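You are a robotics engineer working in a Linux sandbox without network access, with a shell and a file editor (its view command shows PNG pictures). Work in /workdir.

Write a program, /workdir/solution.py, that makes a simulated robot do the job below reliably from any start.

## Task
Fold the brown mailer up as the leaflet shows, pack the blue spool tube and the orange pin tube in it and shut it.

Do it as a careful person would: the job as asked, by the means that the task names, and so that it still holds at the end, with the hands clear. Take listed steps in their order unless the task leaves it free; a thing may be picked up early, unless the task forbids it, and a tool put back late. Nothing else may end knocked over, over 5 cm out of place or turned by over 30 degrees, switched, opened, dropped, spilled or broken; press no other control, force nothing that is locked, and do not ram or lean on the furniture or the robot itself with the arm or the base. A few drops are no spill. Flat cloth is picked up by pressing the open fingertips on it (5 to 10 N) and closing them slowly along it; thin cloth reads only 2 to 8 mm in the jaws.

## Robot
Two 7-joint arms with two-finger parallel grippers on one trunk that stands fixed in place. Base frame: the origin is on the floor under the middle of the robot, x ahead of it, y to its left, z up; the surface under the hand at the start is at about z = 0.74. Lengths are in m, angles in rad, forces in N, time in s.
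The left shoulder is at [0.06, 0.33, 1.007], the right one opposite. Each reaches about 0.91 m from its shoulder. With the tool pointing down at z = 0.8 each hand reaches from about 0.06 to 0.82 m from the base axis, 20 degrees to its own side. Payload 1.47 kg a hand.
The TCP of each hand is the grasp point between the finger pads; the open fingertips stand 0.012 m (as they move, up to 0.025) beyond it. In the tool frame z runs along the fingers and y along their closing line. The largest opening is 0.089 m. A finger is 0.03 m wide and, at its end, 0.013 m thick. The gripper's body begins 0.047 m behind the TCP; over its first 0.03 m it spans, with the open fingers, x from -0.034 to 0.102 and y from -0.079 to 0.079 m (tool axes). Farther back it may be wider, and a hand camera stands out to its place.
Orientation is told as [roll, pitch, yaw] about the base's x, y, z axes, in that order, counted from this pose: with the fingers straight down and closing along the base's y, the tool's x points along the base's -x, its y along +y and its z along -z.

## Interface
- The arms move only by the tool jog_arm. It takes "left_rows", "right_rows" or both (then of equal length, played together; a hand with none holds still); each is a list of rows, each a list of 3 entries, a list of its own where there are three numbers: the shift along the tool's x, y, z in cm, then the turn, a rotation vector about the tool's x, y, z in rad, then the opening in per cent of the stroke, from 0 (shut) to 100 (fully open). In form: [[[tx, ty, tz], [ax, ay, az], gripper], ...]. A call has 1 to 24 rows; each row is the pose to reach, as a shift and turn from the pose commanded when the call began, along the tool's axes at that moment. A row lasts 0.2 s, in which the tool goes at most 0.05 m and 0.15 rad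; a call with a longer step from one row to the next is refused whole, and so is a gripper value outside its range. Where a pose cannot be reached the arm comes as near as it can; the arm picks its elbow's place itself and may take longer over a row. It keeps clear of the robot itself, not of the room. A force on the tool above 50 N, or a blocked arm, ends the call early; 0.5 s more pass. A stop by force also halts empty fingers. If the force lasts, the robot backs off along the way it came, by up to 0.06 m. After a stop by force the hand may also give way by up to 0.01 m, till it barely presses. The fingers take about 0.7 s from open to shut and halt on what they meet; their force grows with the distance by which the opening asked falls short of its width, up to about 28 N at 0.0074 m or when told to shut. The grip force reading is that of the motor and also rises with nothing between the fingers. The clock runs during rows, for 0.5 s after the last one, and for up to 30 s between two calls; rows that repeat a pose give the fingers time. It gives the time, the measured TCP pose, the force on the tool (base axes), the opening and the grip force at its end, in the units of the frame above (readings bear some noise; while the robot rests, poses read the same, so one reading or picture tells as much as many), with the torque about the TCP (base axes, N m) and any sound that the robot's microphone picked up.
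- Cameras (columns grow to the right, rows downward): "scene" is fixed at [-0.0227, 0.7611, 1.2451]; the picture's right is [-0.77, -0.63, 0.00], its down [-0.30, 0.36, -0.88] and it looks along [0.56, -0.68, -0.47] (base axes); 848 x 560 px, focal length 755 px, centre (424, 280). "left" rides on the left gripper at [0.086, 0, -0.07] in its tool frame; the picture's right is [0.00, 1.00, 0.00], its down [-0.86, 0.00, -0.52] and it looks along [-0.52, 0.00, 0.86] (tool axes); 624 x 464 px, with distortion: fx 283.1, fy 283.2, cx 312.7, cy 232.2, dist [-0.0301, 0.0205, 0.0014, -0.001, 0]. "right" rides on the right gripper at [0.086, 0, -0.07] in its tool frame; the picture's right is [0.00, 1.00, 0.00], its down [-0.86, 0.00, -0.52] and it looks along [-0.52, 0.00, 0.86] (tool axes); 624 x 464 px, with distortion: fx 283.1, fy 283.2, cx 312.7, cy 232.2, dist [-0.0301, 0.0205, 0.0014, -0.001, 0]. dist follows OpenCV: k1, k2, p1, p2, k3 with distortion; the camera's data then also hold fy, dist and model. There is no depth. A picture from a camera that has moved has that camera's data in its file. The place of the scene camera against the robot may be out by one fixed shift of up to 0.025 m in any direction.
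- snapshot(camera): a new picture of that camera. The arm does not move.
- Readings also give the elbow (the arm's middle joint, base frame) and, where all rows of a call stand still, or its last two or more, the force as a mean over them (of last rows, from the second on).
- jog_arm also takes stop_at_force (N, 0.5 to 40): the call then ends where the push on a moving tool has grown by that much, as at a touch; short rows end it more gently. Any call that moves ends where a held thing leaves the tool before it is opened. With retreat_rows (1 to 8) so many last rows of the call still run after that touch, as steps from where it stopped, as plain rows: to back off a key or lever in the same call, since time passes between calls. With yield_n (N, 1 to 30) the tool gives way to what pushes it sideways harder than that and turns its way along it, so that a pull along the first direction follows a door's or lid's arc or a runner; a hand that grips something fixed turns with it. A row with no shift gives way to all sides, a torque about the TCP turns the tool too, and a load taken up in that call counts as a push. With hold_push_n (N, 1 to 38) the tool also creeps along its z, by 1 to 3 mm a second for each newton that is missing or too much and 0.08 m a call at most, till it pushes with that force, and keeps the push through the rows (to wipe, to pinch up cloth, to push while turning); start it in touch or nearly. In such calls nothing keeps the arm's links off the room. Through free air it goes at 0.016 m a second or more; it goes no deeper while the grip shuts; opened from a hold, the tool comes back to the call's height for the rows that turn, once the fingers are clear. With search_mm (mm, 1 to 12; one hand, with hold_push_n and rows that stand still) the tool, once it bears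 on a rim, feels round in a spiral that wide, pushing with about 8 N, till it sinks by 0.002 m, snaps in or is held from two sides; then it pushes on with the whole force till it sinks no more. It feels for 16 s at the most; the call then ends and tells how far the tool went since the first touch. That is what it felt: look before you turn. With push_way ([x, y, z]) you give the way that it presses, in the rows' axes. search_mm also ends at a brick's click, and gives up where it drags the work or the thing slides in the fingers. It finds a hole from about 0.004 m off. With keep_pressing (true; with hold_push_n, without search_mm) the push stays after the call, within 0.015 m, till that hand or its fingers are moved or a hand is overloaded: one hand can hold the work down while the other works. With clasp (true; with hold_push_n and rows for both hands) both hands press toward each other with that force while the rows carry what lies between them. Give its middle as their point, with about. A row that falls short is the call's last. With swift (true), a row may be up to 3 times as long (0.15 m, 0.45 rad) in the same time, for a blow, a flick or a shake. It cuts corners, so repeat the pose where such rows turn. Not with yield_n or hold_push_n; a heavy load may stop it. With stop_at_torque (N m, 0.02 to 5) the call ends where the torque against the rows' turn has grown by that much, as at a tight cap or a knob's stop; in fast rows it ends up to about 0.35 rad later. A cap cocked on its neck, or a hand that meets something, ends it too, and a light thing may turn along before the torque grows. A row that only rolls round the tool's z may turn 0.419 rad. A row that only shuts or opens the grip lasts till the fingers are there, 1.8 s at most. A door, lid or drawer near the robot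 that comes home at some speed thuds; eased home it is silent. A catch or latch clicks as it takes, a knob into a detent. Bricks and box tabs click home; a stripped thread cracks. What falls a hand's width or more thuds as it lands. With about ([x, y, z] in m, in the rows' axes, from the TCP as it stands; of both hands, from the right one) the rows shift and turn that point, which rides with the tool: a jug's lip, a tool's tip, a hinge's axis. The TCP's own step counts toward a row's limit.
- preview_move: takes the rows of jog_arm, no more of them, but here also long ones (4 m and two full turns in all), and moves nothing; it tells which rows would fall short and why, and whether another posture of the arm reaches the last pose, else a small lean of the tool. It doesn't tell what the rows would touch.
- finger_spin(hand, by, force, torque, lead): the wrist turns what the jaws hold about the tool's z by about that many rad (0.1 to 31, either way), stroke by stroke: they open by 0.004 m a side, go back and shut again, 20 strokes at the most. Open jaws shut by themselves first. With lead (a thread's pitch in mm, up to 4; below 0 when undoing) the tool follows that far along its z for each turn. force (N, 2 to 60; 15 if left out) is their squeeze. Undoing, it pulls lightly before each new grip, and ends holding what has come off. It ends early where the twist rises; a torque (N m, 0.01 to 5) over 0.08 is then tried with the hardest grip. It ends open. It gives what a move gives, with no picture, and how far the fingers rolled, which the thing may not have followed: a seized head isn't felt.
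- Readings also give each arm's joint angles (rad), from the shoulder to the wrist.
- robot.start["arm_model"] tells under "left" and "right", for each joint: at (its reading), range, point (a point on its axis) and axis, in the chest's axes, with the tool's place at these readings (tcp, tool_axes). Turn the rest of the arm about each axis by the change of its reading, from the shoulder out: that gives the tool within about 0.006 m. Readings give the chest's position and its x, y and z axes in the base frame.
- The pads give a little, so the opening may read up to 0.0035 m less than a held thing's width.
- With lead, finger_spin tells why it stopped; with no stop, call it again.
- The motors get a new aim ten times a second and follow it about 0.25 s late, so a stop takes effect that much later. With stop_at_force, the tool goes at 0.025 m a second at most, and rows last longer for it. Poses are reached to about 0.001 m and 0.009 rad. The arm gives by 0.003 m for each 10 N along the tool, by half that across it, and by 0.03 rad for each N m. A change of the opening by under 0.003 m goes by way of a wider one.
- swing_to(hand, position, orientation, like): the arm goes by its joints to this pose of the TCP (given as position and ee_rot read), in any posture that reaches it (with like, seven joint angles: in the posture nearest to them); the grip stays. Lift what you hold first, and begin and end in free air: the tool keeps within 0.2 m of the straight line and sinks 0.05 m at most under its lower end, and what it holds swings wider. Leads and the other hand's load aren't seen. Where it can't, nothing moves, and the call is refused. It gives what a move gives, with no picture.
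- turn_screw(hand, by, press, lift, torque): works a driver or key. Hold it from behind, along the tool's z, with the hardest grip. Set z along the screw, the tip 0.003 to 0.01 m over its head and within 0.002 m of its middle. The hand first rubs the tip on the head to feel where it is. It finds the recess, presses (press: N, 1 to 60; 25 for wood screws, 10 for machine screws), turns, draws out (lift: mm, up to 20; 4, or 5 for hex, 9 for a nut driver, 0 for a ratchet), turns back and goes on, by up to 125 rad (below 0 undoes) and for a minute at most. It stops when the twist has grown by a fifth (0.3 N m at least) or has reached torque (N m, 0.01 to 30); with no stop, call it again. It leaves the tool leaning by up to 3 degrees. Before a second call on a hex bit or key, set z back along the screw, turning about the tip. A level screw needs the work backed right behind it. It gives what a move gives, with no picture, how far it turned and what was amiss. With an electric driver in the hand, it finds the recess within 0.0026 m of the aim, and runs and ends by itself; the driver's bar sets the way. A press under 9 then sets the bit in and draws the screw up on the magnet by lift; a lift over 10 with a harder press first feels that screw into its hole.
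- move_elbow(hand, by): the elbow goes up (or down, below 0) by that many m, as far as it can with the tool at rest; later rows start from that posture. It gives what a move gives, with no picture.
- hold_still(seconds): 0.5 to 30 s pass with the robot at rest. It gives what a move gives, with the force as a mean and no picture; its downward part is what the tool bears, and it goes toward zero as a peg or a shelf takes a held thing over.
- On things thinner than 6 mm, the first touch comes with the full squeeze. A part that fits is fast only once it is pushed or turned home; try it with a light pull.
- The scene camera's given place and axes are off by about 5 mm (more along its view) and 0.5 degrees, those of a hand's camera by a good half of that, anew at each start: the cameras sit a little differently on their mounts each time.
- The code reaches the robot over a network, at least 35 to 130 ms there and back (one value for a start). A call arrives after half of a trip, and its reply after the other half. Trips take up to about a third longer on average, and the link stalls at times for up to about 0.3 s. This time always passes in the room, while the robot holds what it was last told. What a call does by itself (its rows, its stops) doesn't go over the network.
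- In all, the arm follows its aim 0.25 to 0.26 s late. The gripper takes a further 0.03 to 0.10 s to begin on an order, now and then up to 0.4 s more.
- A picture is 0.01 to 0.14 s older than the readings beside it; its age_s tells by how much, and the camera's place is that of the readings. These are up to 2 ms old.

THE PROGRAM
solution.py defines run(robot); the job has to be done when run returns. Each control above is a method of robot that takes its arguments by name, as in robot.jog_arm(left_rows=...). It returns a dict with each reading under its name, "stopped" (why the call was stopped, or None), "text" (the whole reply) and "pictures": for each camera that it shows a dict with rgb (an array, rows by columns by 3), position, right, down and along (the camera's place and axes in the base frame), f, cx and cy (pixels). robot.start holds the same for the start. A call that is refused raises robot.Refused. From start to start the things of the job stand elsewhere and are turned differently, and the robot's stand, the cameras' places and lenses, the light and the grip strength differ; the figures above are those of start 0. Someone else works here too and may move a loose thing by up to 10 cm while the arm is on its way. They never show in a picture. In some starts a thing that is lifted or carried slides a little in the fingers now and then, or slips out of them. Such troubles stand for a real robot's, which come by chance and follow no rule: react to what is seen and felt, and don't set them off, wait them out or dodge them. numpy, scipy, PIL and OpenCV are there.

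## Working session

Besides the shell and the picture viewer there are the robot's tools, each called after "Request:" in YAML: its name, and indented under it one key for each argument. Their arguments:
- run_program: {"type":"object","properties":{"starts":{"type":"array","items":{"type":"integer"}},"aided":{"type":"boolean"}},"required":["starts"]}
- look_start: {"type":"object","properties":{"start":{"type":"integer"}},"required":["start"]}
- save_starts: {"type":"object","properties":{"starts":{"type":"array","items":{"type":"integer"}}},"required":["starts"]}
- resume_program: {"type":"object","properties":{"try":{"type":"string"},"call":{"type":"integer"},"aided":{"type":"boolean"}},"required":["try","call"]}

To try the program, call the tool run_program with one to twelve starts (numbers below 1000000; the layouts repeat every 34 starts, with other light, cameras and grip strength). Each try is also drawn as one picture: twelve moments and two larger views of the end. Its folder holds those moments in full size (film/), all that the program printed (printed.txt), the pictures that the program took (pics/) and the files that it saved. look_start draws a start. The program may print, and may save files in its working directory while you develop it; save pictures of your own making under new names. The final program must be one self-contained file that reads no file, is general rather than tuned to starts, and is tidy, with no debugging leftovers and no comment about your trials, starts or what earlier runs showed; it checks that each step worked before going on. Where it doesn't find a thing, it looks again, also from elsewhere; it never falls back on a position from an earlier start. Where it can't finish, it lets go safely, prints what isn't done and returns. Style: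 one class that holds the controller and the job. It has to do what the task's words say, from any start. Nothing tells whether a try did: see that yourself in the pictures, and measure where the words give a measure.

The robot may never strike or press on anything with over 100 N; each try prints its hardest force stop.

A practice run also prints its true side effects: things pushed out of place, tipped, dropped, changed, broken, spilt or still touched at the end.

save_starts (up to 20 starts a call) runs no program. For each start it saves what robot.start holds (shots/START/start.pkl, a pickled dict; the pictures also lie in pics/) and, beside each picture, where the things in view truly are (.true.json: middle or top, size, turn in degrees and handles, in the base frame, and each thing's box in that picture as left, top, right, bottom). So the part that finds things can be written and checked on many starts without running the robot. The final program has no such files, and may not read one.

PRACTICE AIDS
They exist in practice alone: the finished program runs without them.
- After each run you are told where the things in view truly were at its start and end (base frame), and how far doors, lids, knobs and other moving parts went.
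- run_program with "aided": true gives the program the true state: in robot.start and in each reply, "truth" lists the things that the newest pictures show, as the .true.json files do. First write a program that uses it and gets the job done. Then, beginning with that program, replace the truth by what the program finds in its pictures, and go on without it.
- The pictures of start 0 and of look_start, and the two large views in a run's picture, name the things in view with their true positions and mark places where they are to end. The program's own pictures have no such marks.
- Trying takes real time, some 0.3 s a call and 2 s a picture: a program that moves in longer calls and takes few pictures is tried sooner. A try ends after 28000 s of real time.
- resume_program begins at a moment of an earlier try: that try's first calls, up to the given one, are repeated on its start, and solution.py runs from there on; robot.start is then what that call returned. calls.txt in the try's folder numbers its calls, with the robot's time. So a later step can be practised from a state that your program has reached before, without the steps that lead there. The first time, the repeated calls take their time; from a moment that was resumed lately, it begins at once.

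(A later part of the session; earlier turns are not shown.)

```bash
cd /workdir; cat src/f_fold*
```

```text
    # The front and back walls

    def crease_back(self):
        """Hold the back wall down, lift the floor by its overhanging end, then press the floor flat again."""
        def floor(angle):
            point = vec(-15, 51.5, HALF) + turn_x(-angle) @ vec(0, -33, HALF)
            return touching(point, turn_x(-angle) @ UP, (0, 0.45 * angle), 90)

        def lift(angle, bite=0):
            return hook(51.5, 161.4, angle, np.interp(angle, (15, 50), (14, 28)), bite)

        hold = touching((15, 88, 3), UP, (0, 22), 90)
        self.reach(assist=moved(lift(0), 30, -12, 120))
        self.reach(raised(hold, 90))
        self.move([raised(hold, 40), raised(hold, 8)], [moved(lift(0), 0, -12, 50), moved(lift(0), 0, -12)], hold=1)
        self.move(raised(hold, -10), speed=6, hold=1)
        self.move(assist=lift(0, 3), speed=6, hold=1)
        self.move(assist=[lift(angle, 3) for angle in (5, 10, 15, 20, 30, 40, 50, 62, 75, 88, 100)], speed=20, hold=1)
        self.wait(4.5)
        self.move(assist=[lift(angle) for angle in (85, 70, 55, 42)] + [moved(lift(42), y=-35)])
        self.move([raised(hold, 15), moved(floor(48), 0, 6, 6)], moved(lift(42), y=-55))
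        self.move([floor(angle) for angle in (48, 36, 24, 12, 0)], speed=8)
        self.move(raised(floor(0), -7), pose((70, -115, 140), (0, -20), 270), speed=12, hold=1)
        self.holder = self.worker

    def fold_front(self):
        """Hook the front wall from under the table's edge and bend it well over, so that it springs back upright."""
        def lift(angle, depth=14, bite=0):
            over = max(0, angle - 90)
            return hook(-51.5, 58.4, angle, depth, bite, 38 + 0.15 * over, 27 + 0.22 * over)

        start = max(0, self.fold("front") - 4)
        self.reach(assist=moved(lift(start), 30, -15, 110))
        self.move(assist=[moved(lift(start), 0, -15, 50), moved(lift(start), 0, -12)], hold=1)
        self.move(assist=lift(start, bite=5), speed=6, hold=1)
        self.move(assist=[lift(a, bite=6 - a / 10) for a in (10, 20, 30, 45, 60) if a > start]
                  + [lift(a, 12) for a in (75, 90, 105, 120, 135, 144)], speed=12, hold=2)
        self.wait(8)
        self.move(assist=[lift(120), lift(95), lift(78), moved(lift(78), 0, -10, 10), moved(lift(78), 80, -10, 65)])

    def fold_back(self):
        """Hold a side panel down and push the back wall, with the lid on it, up and well over."""
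        def push(angle, radius, depth=0, x=15, lean=8):
            return mirrored_in_y(hook(-51.5, radius, angle, depth, 0, x, lean))

        def lift(angle, depth=56):
            return push(angle, 210.5, depth, -35 + 0.7 * (angle - 44), -4 + 0.23 * max(0, angle - 62))

        start = self.fold("back") + 2
        hold = touching((170, -5, 3), UP, (15, 0), 0)
        behind = moved(lift(start, 52), y=14)
        above = raised(behind, 78) - vec(0, 0, 0, 0, 8, 0, 0)
        if self.holder:
            self.holder = None
            self.move([raised(self.pose_of(self.worker), 110), pose((-35, 120, 185), (0, -10), 90), above])
        else:
            self.reach(moved(above, -150))
            self.move(above)
        self.reach(assist=pose((170, -15, 110), (15, 0), 0))
        self.move(behind, raised(hold, 8), hold=1)
        self.move(assist=raised(hold, -7), speed=6, hold=1)
        self.move([lift(a) for a in (start, 52, 62, 74, 80, 90, 100, 114) if a >= start], speed=25, hold=1)
        self.move([push(117, 120), push(120, 70)], speed=15, hold=1)
        self.move([push(a, 70) for a in (128, 136, 146, 156)], speed=8, hold=2)
        self.wait(8)
        away = moved(push(92, 150), 0, 30, 10)
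        self.move([push(140, 70), push(125, 70), push(112, 80), push(108, 150), push(92, 150), away])
        self.move([moved(away, -90, 0, 30), pose((-215, 60, 170), (0, 0), 90)], raised(hold, 110))

    def raise_walls(self):
        self.move(*(opened(self.pose_of(hand), 0) for hand in HANDS))
        self.crease("back", self.crease_back, 42, 25, "right")
        self.crease("front", self.fold_front, 85, 74, "right")
        self.crease("back", self.fold_back, 90, 85, *HANDS)

    def hold_front(self, x=45, z=16, lean=12):
        """Pinch the front wall with the helping hand and bear down on it."""
        def grip(gap=0, y=0):
            return pose((x, y - 51.5, z), (lean, 0), 0, gap)

        def step():
            wide = grip(36, -np.clip(45 * cos(self.fold("front")), -5, 9))
            self.reach(assist=moved(wide, 70, -10, 125 - z))
            self.move(assist=[moved(wide, 15, 0, 90 - z), moved(wide, 13, 0, 75 - z), wide], speed=25, hold=1)
            self.move(assist=[grip(20, -1), grip()], speed=5, hold=3)
            if not 1 < self.gap(self.helper) < 7:
                raise Setback("the fingers missed the wall")
            self.move(assist=raised(grip(), -4), speed=6, hold=2)
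            self.holder = self.helper

        self.achieve("the front wall cannot be gripped", lambda: self.holder, step,
                     lambda: self.look(self.worker, guesses=({"front": 90}, {})))

    def release_front(self):
        loose = opened(raised(self.pose_of(self.helper), 4), 24)
        self.move(assist=[opened(loose, 0), loose], hold=2)
        over = moved(loose, 0.2 * (78 - loose[2]), 0, 78 - loose[2])
        self.move(assist=[over, pose((130, -70, 115), (5, 0), 0, 24), pose((200, -50, 140), (5, 0), 0)], speed=30)
        self.holder = None

    def slide_to(self, place):
        """Slide the mailer by its held front wall."""
        grip = self.pose_of(self.helper)
        self.move(assist=raised(grip, 6))
        self.state[:3] = place
        self.move(assist=raised(grip, 6), speed=12, turn_rate=2.5)
        self.move(assist=grip, speed=6, hold=1)

    # The ears

    def back_ear(self, angle, height, radius, wall=85):
        """A point on the outer face of the back ear, and the normal there."""
        axes = turn_x(wall) @ turn_y(angle)
        return vec(-85, 51.5, HALF) + axes @ vec(-radius, height, -HALF), -axes[:, 2]

    def crease_back_ear(self):
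        """Break the back ear's crease from behind, low down, so that the wall does not go with it."""
        def push(angle):
            def at(*values):
                return np.interp(angle, (0, 30, 55, 90, 125), values)

            lean, spin = (at(-36, -42, -36, -40, -44), at(24, 4, -8, -17, -17)), at(186, 212, 205, 180, 180)
            if angle > 40:
                return touching(*self.back_ear(angle, at(0, 0, 16, 23, 26), at(0, 0, 42, 37, 37), at(0, 0, 90, 86, 86)),
                                lean, spin)
            point = self.back_ear(angle, at(17, 16, 16, 0, 0), 43, at(85, 88, 88, 0, 0))[0]
            return pose(point, lean, spin, contact=(FINGER, -12.7, -5))

        behind = moved(push(0), y=12 - 43 * sin(min(0, self.fold("back ear"))))
        self.reach(pose((-230, 20, 130), (-10, 0), 170))
        self.move([moved(behind, -45, 0, 60), moved(behind, -25, 0, 5), behind], hold=1)
        self.move([push(a) for a in (0, 10, 20, 30, 40, 55, 70, 85, 100, 116)], speed=12, hold=12)
        self.move([push(a) for a in (100, 80, 62)] + [moved(push(62), -30, 0, 30), pose((-200, -10, 125), (-5, 0), 180)])

    def press_back_ear(self):
        """Bend the back ear far over with an upright finger, so that it stays square."""
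        def push(angle):
            return touching(*self.back_ear(angle, 13, 27), (1, np.interp(angle, (60, 120), (-26, -21))), -75)

        start = np.clip(self.fold("back ear") + 4, 50, 80)
        before = moved(push(start), -8, -4)
        self.reach(pose((-170, -10, 110), (0, -10), -75))
        self.move([moved(before, -5, -25, 60), before], hold=1)
        self.move([push(a) for a in (start + 8, 90, 110, 130, 145, 158)], speed=12, hold=6)
        self.wait(5)
        self.move([push(130), push(105), push(85), moved(push(85), -10), moved(push(85), -12, -25, 60),
                   pose((-170, -15, 115), (-5, -10), -60)])

    def square_back(self):
        """Push the back wall upright by the lid's wing."""
        def push(y):
            return pose((-122, y + 8, 112), (-22, 0), 0)

        self.reach(pose((-190, 10, 120), (-15, 0), 0))
        self.move([pose((-190, 100, 120), (-22, 0), 0), push(100)])
        self.move(push(54), speed=15, hold=3)
        self.move([push(80), pose((-200, 90, 120), (-22, 0), 0), pose((-200, 0, 130), (-15, 0), 0)])

    def fold_front_ear(self):
        def push(angle):
            axes = turn_z(-angle)
            return touching(vec(-85, -52, 34) + axes @ vec(-30, -HALF, 0), -axes[:, 1],
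                            (-14, np.interp(angle, (20, 90), (0, -15))), 175)

        start = np.clip(self.fold("front ear") - 5, 0, 70)
        before = moved(push(start), -14 * sin(start), -14 * cos(start))
        self.reach(pose((-190, -30, 115), (-10, 0), 175))
        self.move([raised(before, 50), before], hold=1)
        self.move([push(a) for a in (start, 20, 40, 60, 80, 100, 120, 140, 158) if a >= start], speed=15, hold=16)
        self.move([push(a) for a in (135, 110, 85, 70)] + [moved(push(70), -20, -10, 45),
                                                          pose((-190, -30, 115), (-10, 0), 175)])

    # The side walls

    def lift_side(self):
        """Roll the blank on its far side, get a finger under the side panel and crease it."""
        def lift(angle, depth, bite=0):
            axes = turn_y(angle)
            end = vec(-88.3, -22, HALF) + axes @ vec(bite - 123.3, 0, -HALF)
            way = vec(-sin(35), 0, cos(35)) if angle < 55 else -axes[:, 0]
            return pose(end - depth * way, (-35, 0), 0, contact=(FINGER, 0, 0))

        down = self.pose_of(self.helper)
        level = raised(down, 4)
        roll, pivot = (7.5, 88) if self.fold(f"{self.helper} outer") > 45 else (5.3, 212)
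        rolled = np.r_[vec(pivot, 0, 0) + turn_y(roll) @ (level[:3] - (pivot, 0, 0)), level[3] + roll, level[4:]]
        under = raised(lift(0, 15, 4), 33)
        self.reach(pose((-220, -10, 110), (-20, 0), 0))
        self.move([moved(under, -20, 10, 50), moved(under, -25)], [level, rolled], hold=1)
        try:
            self.move(under, speed=8, hold=1)
            self.move([lift(25, 15, 5), lift(35, 15, 5), lift(40, 17, 5)], [(level + rolled) / 2, level, down],
                      speed=8, hold=4)
        except Setback:
            self.move(assist=down, speed=8)
            raise
        self.move([lift(a, 20, 3) for a in (50, 60, 75, 85, 96)], speed=20, hold=10)
        self.move([lift(a, 20) for a in (70, 50, 42)] + [moved(lift(42, 20), -14), moved(lift(42, 20), -16, 0, 70)])

    def roll_side(self):
        """Stand the outer wall up, roll the inner wall over the ears and squeeze it until its tab clicks in."""
        def behind_end(outer, top, depth=16):
            def along(angle):
                return vec(-cos(angle), 0, sin(angle))

            total = outer + top
            normal = vec(-sin(total), 0, -cos(total))
            spin, gap = np.interp(total, (46, 90, 180), (-52, -62, -82)), np.interp(top, (30, 90), (30, 62))
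            end = vec(-88.3, -4, HALF) + 59 * along(outer) + 6.7 * along(outer + top / 2) + 57.6 * along(total)
            if total < 90:
                finger = touching(end + HALF * normal - depth * UP, vec(-1, 0, 0), (0, 0), spin)
            else:
                finger = touching(end + HALF * normal - depth * along(total), normal, (0, 0), spin)
            return opened(moved(finger, gap / 2 * sin(spin), -gap / 2 * cos(spin)), gap)

        def jaws(z, gap, outside=-89.5):
            return pose((outside + gap / 2, -8, z), (0, 0), -90, gap)

        start = np.clip(self.fold("outer"), 35, 58)
        before = moved(behind_end(start, 0, 24), -18)
        self.reach(moved(before, 0, 0, 70))
        self.move([moved(before, -5, 0, 30), before])
        self.move([behind_end(start, 0, 24), behind_end(60, 0, 21), behind_end(75, 0, 18), behind_end(90, 0)],
                  speed=20, hold=3)
        self.move([behind_end(91, top) for top in (15, 30, 45, 60, 75, 90)], speed=10, hold=5)
        self.move([jaws(44, 54, -93), jaws(27, 43)], speed=8, hold=3)
        self.move([jaws(19, 32), jaws(18, 26)], speed=4, hold=3)
        self.move([jaws(19, 18), jaws(20, 10), opened(jaws(20, 10), 0)], speed=3, hold=4)
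        self.move(opened(jaws(20, 10), 5.5), hold=4)
        self.move([opened(jaws(z, 10), 5.5) for z in (10, 5)], speed=4, hold=4)
        self.move([opened(jaws(16, 10), 5.5), opened(jaws(16, 10), 24), opened(jaws(76, 10), 24)])
        top = pose((-84, -8, 62), (0, 0), -90)
        self.move([raised(top, 14), raised(top, 8)], hold=2)
        self.move(raised(top, -8), speed=3, hold=3)
        self.move([raised(top, 20), moved(top, -80, 0, 60)])

    def build_side(self, side):
        """Fold in both ears of one side and lock its double wall over them."""
        self.side = side
        self.hold_front()
        if (abs(self.state[:3] - self.stand) > (25, 15, 6)).any():
            self.slide_to(self.stand)
            self.look(self.worker)
        self.crease("back ear", self.crease_back_ear, 58, 42)
        self.crease("back ear", self.press_back_ear, 85, 78)
        self.crease("back", self.square_back, 89, 85)
        self.crease("front ear", self.fold_front_ear, 85, 78)
        self.crease("outer", self.lift_side, 46, 30)
        self.crease("back", self.square_back, 89, 85)
        shapes = [dict(zip(("outer", "top", "inner"), angles)) for angles in ((90, 90, 90), (51, 54, 40), (48, 0, 0))]
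        self.achieve(f"the {side} wall does not lock", lambda: self.fold("outer") > 78, self.roll_side,
                     lambda: self.look(self.worker, guesses=shapes))
        for name in ("outer", "top", "inner", "front ear", "back ear"):
            self.state[self.panel(name) + 2] = 90
        if side == "right":
            self.slide_to(vec(-20, max(490, self.edge + 52), 0))
        self.release_front()
        self.look(*HANDS)

    # The lid

    def fold_wing(self):
        """Bend a wing of the upright lid far over, so that it stays square."""
        def push(angle):
            def at(*values):
                return np.interp(angle, (0, 30, 60, 90, 130, 165), values)

            axes = turn_z(angle)
            point = vec(-77, 51.5, 60.6 + at(47, 47, 50, 52, 55, 55)) + axes @ vec(-at(45, 45, 40, 38, 38, 38), HALF, 0)
            lean, spin = (at(-28, -34, -36, -40, -45, -45), at(18, 4, -6, -12, -18, -24)), at(186, 210, 200, 185, 180, 180)
            if angle <= 30:
                return pose(point, lean, spin, contact=(FINGER, -12.7, -5))
            return touching(point, axes[:, 1], lean, spin)

        behind = moved(push(0), y=14)
        self.reach(pose((-200, 40, 150), (-15, 0), 180))
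        self.move([moved(behind, -50, 0, 10), behind], hold=1)
        self.move([push(a) for a in (0, 10, 20, 30, 45, 60, 75, 90, 110, 130, 145, 160)], speed=12, hold=4)
        self.wait(5)
        self.move([push(135), push(110), push(88), moved(push(88), -60, 0, 30), pose((-200, 0, 160), (-10, 0), 180)])

    def crease_flap(self):
        """Pinch the tuck flap from the side and turn it forward."""
        lid = turn_x(self.fold("back") + self.fold("lid") - 90)

        def pinch(angle, gap=0, x=-56):
            point = vec(x, 51.5, 60.6) + lid @ (99.4 * UP + turn_x(angle) @ (28 * UP))
            return pose_from_axes(point, lid @ turn_x(angle) @ turn_y(-80) @ TOOL_DOWN, gap, 180 - 0.85 * angle)

        start = max(0, self.fold("flap"))
        self.reach(raised(pinch(start, x=-135), 15))
        self.move([pinch(start, 30, -110), pinch(start, 30)], hold=1)
        self.move([pinch(start, 15), pinch(start)], speed=5, hold=3)
        self.move([pinch(a) for a in (start, 10, 20, 30, 45, 60, 72) if a >= start], turn_rate=4, hold=8)
        self.move([pinch(55), pinch(40), pinch(40, 24), pinch(40, 24, -135), pinch(40, 0, -160)])

    def prepare_lid(self, side):
        self.side = side
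        self.hold_front(30, 36, 5)
        self.crease("wing", self.fold_wing, 90, 80)
        if side == "left":
            self.crease("flap", self.crease_flap, 35, 22)
        self.release_front()
        self.look(*HANDS)

    def tuck_in(self):
        """Shut the lid with open jaws: the front finger folds the flap in while the rear one drives the lid."""
        hinge = vec(26, 51.5, 60.6)

        def on_flap(lid, flap, radius=37):
            """The lid stands at lid degrees from shut; the front finger is radius from the flap's crease."""
            tilt = lid - flap
            lean = (-12, np.interp(tilt, (-85, -48, 5, 55), (-19, -12, 4, 14)))
            axes, normal, lid_normal = tool_axes(lean, 180), turn_x(-tilt) @ UP, turn_x(-lid) @ UP
            inner = normal @ axes[:, 1] > 0
            point = (hinge + turn_x(-lid) @ vec(0, -99.4, 0) + turn_x(-tilt) @ vec(0, -radius - 7 * inner, HALF)
                     + normal * FINGER * abs(normal @ axes[:, 0]) + 7 * inner * axes[:, 1])
            gap = 56
            if lid < 55:
                gap = (lid_normal @ (hinge - point) + np.interp(lid, (28, 38), (0, 2))
                       + FINGER * abs(lid_normal @ axes[:, 0])) / (lid_normal @ axes[:, 1])
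            return pose(point, lean, 180, gap, (0, -gap / 2, 0))

        def on_lid(lid, radius, lean):
            normal = turn_x(-lid) @ UP
            lift = HALF + FINGER * abs(normal @ tool_axes((-12, lean), 180)[:, 0])
            return pose(hinge + turn_x(-lid) @ vec(0, -radius, lift), (-12, lean), 180, 52, (0, 26, 0))

        press = pose((97, -15, 62.9), (20, 0), 0)
        self.reach(assist=moved(press, 80, 0, 70))
        self.move(assist=[moved(press, 10, 0, 30), raised(press, 6)], hold=1)
        self.move(assist=raised(press, -11), speed=5, hold=2)
        above = on_flap(180 - self.fold("back") - self.fold("lid"), self.fold("flap"))
        self.reach(pose((-170, 30, 240), (-10, 0), 180))
        self.move([pose((-60, 40, 260), (-10, 0), 180), raised(above, 45), raised(above, 10)], hold=1)
        self.move([above] + [on_flap(*a) for a in ((88, 45), (87, 55), (87, 65), (86, 75), (85, 85))], speed=8, hold=3)
        self.move([on_flap(*a) for a in ((75, 85), (62, 85), (50, 85), (38, 86))], speed=8, hold=3)
        self.move([on_flap(36, 98), on_flap(35, 111)], speed=8, hold=3)
        last = on_flap(16, 103, 18)
        self.move([on_flap(31, 112, 36), on_flap(27, 112, 34), on_flap(22, 110, 27), last], speed=6, hold=3)
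        radius = np.linalg.norm((last[:3] + tcp(last)[1][:, 1] * last[6] / 2 - hinge)[1:])
        self.move([on_lid(lid, radius, lean) for lid, lean in ((15, -15), (8, -8), (0, -2), (-4, 0), (-7, 0))],
                  speed=4, hold=2)
        self.wait(6)
        self.move(raised(on_lid(0, radius, 0), 60), speed=8)
        self.move(pose((-170, 0, 160), (0, 0), 180), [raised(press, 30), pose((190, 0, 160), (0, 0), 0)])

    def shut(self):
        self.side = "left"
        shapes = [{"lid": lid, "flap": flap} for lid, flap in ((90, 90), (70, 85), (45, 60), (20, 50), (0, 35))]
        self.achieve("the lid does not stay shut", lambda: self.fold("lid") > 84, self.tuck_in,
                     lambda: self.look(*HANDS, guesses=shapes))

    # The job

    def stages(self):
        return [("find the things", self.survey),
                ("lay out the blank", self.lay_out),
                ("raise the front and back walls", self.raise_walls),
                ("lock the left wall", lambda: self.build_side("left")),
                ("lock the right wall", lambda: self.build_side("right")),
                ("pack the blue spool tube", lambda: self.pack(BLUE)),
                ("pack the orange pin tube", lambda: self.pack(ORANGE)),
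                ("fold the right wing", lambda: self.prepare_lid("right")),
                ("fold the left wing and the flap", lambda: self.prepare_lid("left")),
                ("shut the lid", self.shut)]

    def run(self):
        stages = self.stages()
        for index, (_, stage) in enumerate(stages):
            try:
                stage()
            except (Unfinished, Setback, self.robot.Refused) as trouble:
                self.back_off(*HANDS)
                print(f"Stopped: {trouble}. Not done: {', '.join(name for name, _ in stages[index:])}.")
                return
        print("The mailer is folded, packed and shut.")


def run(robot):
    MailerJob(robot).run()
```

```bash
cd /workdir; cat mk2.py dev.py sl.sh ed.py calls.py mont.py
```

```text
"""mk2.py [last=N] [tries=N] [loud=N] [from=RUN:T] [extra=file] | final : build solution.py"""
import sys,os,pickle,zlib,base64,build
o=dict(a.split('=') for a in sys.argv[1:] if '=' in a);src=build.source()
def records(run):
    with open(f'runs/{run}/rec.pkl','rb') as f:
        while True:
            try:yield pickle.load(f)
            except EOFError:return
if __name__=='__main__':
    if 'final' in sys.argv: open('solution.py','w').write(src);sys.exit()
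    res=None
    if 'from' in o:
        run,t=o['from'].split(':');S=[r for r in records(run) if r['kind']=='state' and r['t']<=float(t)+.6][-1]
        calls=[l.split() for l in open(f'runs/{run}/calls.txt')];c=[x for x in calls if x[0].isdigit() and float(x[1])<=S['t']+.051][-1]
        print('resume',run,'t',S['t'],'stage',S['stage'],'call',c);res=base64.b64encode(zlib.compress(pickle.dumps(S))).decode()
    tail=f"\nDEV_LINE={src.count(chr(10))+1};LAST={o.get('last',99)};TRIES={o.get('tries',3)};LOUD={o.get('loud',24)};EXTRA=None\nRESUME={res!r}\n"
    open('solution.py','w').write(src+tail+open('dev.py').read()+(open(o['extra']).read() if 'extra' in o else ''))


# ---------------------------------------------------------------- development wrapper
import pickle, time, traceback, sys, copy, builtins
np.set_printoptions(precision=1, suppress=True, linewidth=220)
_log = open("log.txt", "w"); _rec = open("rec.pkl", "wb")
def log(*a): _log.write(" ".join(str(x) for x in a) + "\n"); _log.flush()
def rec(kind, **d): pickle.dump(dict(kind=kind, **d), _rec); _rec.flush()
def print(*a): log("PRINT", *a); builtins.print(*a)
LONG = {"front": "front wall", "back": "back wall", "lid": "lid", "flap": "tuck flap"}
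for _s in HANDS:
    LONG.update({f"{_s} {a}": f"{_s} {b}" for a, b in (("front ear", "front ear"), ("back ear", "back ear"), ("wing", "lid wing"), ("outer", "outer wall"), ("top", "wall top"), ("inner", "inner wall"))})
SHORT = dict(zip(MODEL.names[1:], "fw bw lid tuck lfe lbe lw lo lt li rfe rbe rw ro rt ri".split()))
def f1(v): return "(" + " ".join(f"{x:.1f}" for x in v) + ")"
def f0(v): return "(" + " ".join(f"{x:.0f}" for x in v) + ")"
def where():
    f = sys._getframe(); n = []
    while f:
        if f.f_lineno < DEV_LINE and "solution" in f.f_code.co_filename + "solution" and f.f_globals.get("DEV_LINE") and f.f_code.co_name not in ("jog", "move", "swing", "reach", "<lambda>", "<listcomp>", "wait", "bring"):
            n.append(f"{f.f_code.co_name}:{f.f_lineno}")
        f = f.f_back
    return (n + ["?"])[0]
class Spy:
    def __init__(s, robot): s.r = robot; s.start = robot.start; s.Refused = robot.Refused; s.t = robot.start["t"]; s.T = {}; s.seen = {}; s.truth(robot.start)
    def truth(s, r):
        t = r.get("truth") or []
        if isinstance(t, dict): t = t.get("things", [])
        for x in t: s.T[x["name"]] = x; s.seen[x["name"]] = s.t
    def __getattr__(s, name):
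        def call(**kw):
            try: r = getattr(s.r, name)(**kw)
            except s.Refused as e: log("  REFUSED", name, where(), str(e)[:200]); raise
            s.t = r.get("t", s.t)
            if name == "snapshot": s.truth(r); return r
            if name == "preview_move": return r
            F = {h: TO_ROOM @ r[h + "_wrist_force"] for h in HANDS}
            extra = [l[:150] for l in r["text"].split("\n") if l and not l.startswith(("t:", "left_", "right_", "chest", "left joints", "right joints", "hardest", "stops so"))]
            rec("call", name=name, at=where(), kw=kw, r={k: v for k, v in r.items() if k not in ("pictures", "truth", "arm_model")}, side=s.job.side, state=s.job.state.copy())
            if extra or r["stopped"] or max(np.linalg.norm(f) for f in F.values()) > LOUD:
                log(f"   {s.t:.0f} {where()}", *(f"{h[0]}F{f0(F[h])} g{1000*r[h+'_finger_gap']:.1f}" for h in HANDS), r["stopped"] or "", *extra)
            return r
        return call
KEEP = "state mounts mounts_known tint aimed side holder tubes edge sides clear home stand".split()
class Dev(MailerJob):
    stage = 0; last = None
    def dump(s): rec("state", t=s.robot.t, stage=s.stage, d={k: copy.deepcopy(v) for k, v in s.__dict__.items() if k not in ("robot", "reading", "last", "stage")})
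    def true_state(s):
        T = s.robot.T; out = np.full(len(s.state), np.nan); new = lambda n: n in T and s.robot.t - s.robot.seen[n] < 1.5
        if new("brown mailer"): m = T["brown mailer"]; out[:3] = *to_room(m["centre"])[:2], (m["yaw"] + 270) % 360 - 180
        for i, n in enumerate(MODEL.names[1:]):
            if new("brown mailer " + LONG[n]): out[3 + i] = T["brown mailer " + LONG[n]]["now"]
        return out
    def report(s, tag):
        t = s.true_state(); d = s.state - t; d[2] = wrap(d[2]); tilt = s.robot.T.get("brown mailer", {}).get("tilt")
        log(f"  {tag} {s.robot.t:.0f} {f1(s.state[:3])} err{f1(d[:3])}" + (f" tilt{tilt}" if tilt else ""), f"sh{s.last.share:.2f}" if s.last else "",
            *(f"{SHORT[n]}={a:.0f}" + (f"/{b:.0f}" if abs(a - b) > 2.5 else "?" if np.isnan(b) and s.robot.T else "") for n, a, b in zip(MODEL.names[1:], s.state[3:], t[3:])
              if abs(a - b) > 2.5 or not (abs(a) < 2.5 or abs(a - 90) < 2.5)))
        rec("truth", t=s.robot.t, est=s.state.copy(), true=t)
    def fit(s, *a, **k): s.last = MailerJob.fit(s, *a, **k); return s.last
    def view(s, camera, picture=None):
        picture = picture or s.robot.snapshot(camera=camera)["pictures"][camera]
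        rec("view", t=s.robot.t, camera=camera, at=where(), meta={k: v for k, v in picture.items() if k != "rgb"}, key=int(picture["rgb"].astype(np.int64).sum()),
            reading={k: v for k, v in s.reading.items() if k not in ("pictures", "truth", "arm_model", "text")}, aimed=dict(s.aimed), mounts=s.mounts.copy(), tint=dict(s.tint),
            true=s.true_state(), things={k: v for k, v in s.robot.T.items() if "tube" in k})
        v = MailerJob.view(s, camera, picture); v.key = int(picture["rgb"].astype(np.int64).sum()); return v
    def track(s, views, guesses=({},), calibrate=False, **k):
        rec("track", t=s.robot.t, keys=[v.key for v in views], guesses=guesses, state=s.state.copy(), side=s.side, mounts=s.mounts.copy(), true=s.true_state(), calibrate=calibrate)
        try: return MailerJob.track(s, views, guesses, calibrate, **k)
        except Setback: log("  TRACK FAILED"); raise
        finally: s.report("track")
    def tube_in(s, views, tube, height=0):
        p = MailerJob.tube_in(s, views, tube, height); t = s.robot.T.get(tube.name)
        true = np.r_[to_room(t["centre"])[:2], t["yaw"] + 90, to_room(t["centre"])[2] - 13] if t else np.full(4, np.nan)
        d = None if p is None else p - true
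        if d is not None: d[2] = wrap(d[2], 180)
        log(f"  tube {tube.name[:4]} {s.robot.t:.0f}", "".join(v.camera[0] for v in views), f0(true) if p is None else f0(p), "NONE" if p is None else "err" + f1(d), f"tilt{t['tilt']}" if t and t.get("tilt") else "")
        return p
    def achieve(s, what, done, step, check, tries=3):
        def step2():
            s.dump(); log(f"> {getattr(step, '__qualname__', '').replace('MailerJob.', '').replace('.<locals>.step', '')} {s.side[0]} {s.robot.t:.0f}")
            try: step()
            except Setback as e: log("  SETBACK", str(e)[:150]); raise
        def check2(): check(); s.dump()
        return MailerJob.achieve(s, what, done, step2, check2, min(tries, TRIES) if tries <= 3 else tries)
    def map_table(s, *a):
        s.report("survey"); MailerJob.map_table(s, *a); log("  edge", s.edge, "sides", s.sides, "home", s.home, "mounts", *map(f1, s.mounts))
    def stages(s):
        def wrapped(i, name, stage):
            def go():
                s.stage = i; s.dump(); log(f"== {i} {name} t={s.robot.t:.0f} real={time.time() - T0:.0f}"); stage()
            return name, go
        return [wrapped(i, *x) for i, x in enumerate(MailerJob.stages(s))][s.stage:LAST + 1]
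T0 = time.time()
def run(robot):
    spy = Spy(robot); job = spy.job = Dev(spy)
    if RESUME:
        import zlib, base64
        d = pickle.loads(zlib.decompress(base64.b64decode(RESUME))); job.__dict__.update(d["d"]); job.stage = d["stage"]
    try:
        EXTRA(job) if EXTRA else job.run()
    except Exception:
        log(traceback.format_exc()); builtins.print("CRASH", traceback.format_exc()[-300:])
    job.dump(); log(f"== end t={spy.t:.0f} real={time.time() - T0:.0f}")
#!/bin/bash
# short log: sl.sh run [t0 [t1]]
awk -v a=${2:-0} -v b=${3:-99999} '{t=-1; if($1==">")t=$NF; else if($1=="track"||$1=="survey")t=$2; else if($1=="tube")t=$3; else if($1~/^[0-9]+$/)t=$1; if(t>=0)T=t+0; if(T>=a&&T<=b&&$1!="=="&&$1!="SETBACK")print}' runs/$1/log.txt | sed -e 's/ [lr][ti]=90\/\(8[5-9]\|9[0-5]\)//g; s/ [lr]be=-0\/-1[0-9]//g; s/; the commanded pose is now.*//; s/the force on the tool passed its limit at//; s/(the readings are.*//; s/  track//; s/ sh0/ /; s/\['"'"'//' | awk '/^>/{printf "\n%s",$0;next}/^ +[0-9]+ [a-z_]+:/{printf "\n  %s",$0;next}{printf " |%s",$0}END{print ""}' | sed 's/  */ /g' | cut -c1-${W:-230}
def sub(f,a,b,n=1):
    p=f'/workdir/src/{f}.py' if '.' not in f else '/workdir/'+f;s=open(p).read();assert s.count(a)>=1,(f,a[:60]);assert n==0 or s.count(a)==n,(f,a[:60],s.count(a));open(p,'w').write(s.replace(a,b))
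def between(f,a,b,new):
    p=f'/workdir/src/{f}.py';s=open(p).read();i=s.index(a);k=s.index(b,i+1);open(p,'w').write(s[:i]+new+s[k:])
"""calls.py run t0 t1 : calls with tip (mailer frame, canonical side), force, gap"""
import sys,build,numpy as np
exec(build.source())
from mk2 import records
run=sys.argv[1];t0,t1=map(float,sys.argv[2:4])
f1=lambda v:'('+' '.join(f'{x:.1f}' for x in v)+')'
f0=lambda v:'('+' '.join(f'{x:.0f}' for x in v)+')'
for r in records(run):
    if r['kind']=='call' and t0<=r['r']['t']<=t1:
        R=r['r'];st=r['state'];M=turn_z(-st[2]);k=vec(1 if r['side']=='left' else -1,1,1);out=[]
        for h in (HANDS if r['side']=='left' else HANDS[::-1]):
            ax=TO_ROOM@Rotation.from_euler('xyz',R[h+'_ee_rot']).as_matrix()@TOOL_DOWN;g=min(OPEN,1000*R[h+'_finger_gap'])
            tip=M@(to_room(R[h+'_position'])+ax[:,2]*tip_length(g)-np.r_[st[:2],0])*k;F=M@TO_ROOM@R[h+'_wrist_force']*k
            mv=h+'_rows' in r['kw'] or r['kw'].get('hand')==h
            if mv or np.linalg.norm(F)>2.5:out.append(f"{h[0].upper() if mv else h[0]}{f1(tip)} F{f0(F)}"+(f" g{g:.1f}" if g>.8 else ''))
        print(f"{R['t']:.1f} {r['at']}",*out,(R['stopped'] or '')[:60],'CLICK' if 'click' in R['text'] else '')
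import sys,cv2,numpy as np
# mont.py cols scale [crop x0,y0,x1,y1|-] files...
cols=int(sys.argv[1]);sc=float(sys.argv[2]);crop=sys.argv[3];fs=sys.argv[4:]
ims=[]
for f in fs:
    a=cv2.imread(f)
    if crop!='-' and a.shape[1]>700:
        x0,y0,x1,y1=map(int,crop.split(','));a=a[y0:y1,x0:x1]
    a=cv2.resize(a,None,fx=sc,fy=sc,interpolation=cv2.INTER_CUBIC if sc>1 else cv2.INTER_AREA)
    a=(255*(a/255.)**0.7).astype('u1')
    cv2.putText(a,f.split('/')[-1][:-4],(3,14),0,0.5,(0,255,255),1);ims.append(a)
h=max(a.shape[0] for a in ims);w=max(a.shape[1] for a in ims)
out=np.zeros((h*((len(ims)+cols-1)//cols),w*cols,3),'u1')
for i,a in enumerate(ims): out[i//cols*h:i//cols*h+a.shape[0],i%cols*w:i%cols*w+a.shape[1]]=a
cv2.imwrite('/workdir/view/m.png',out)
```

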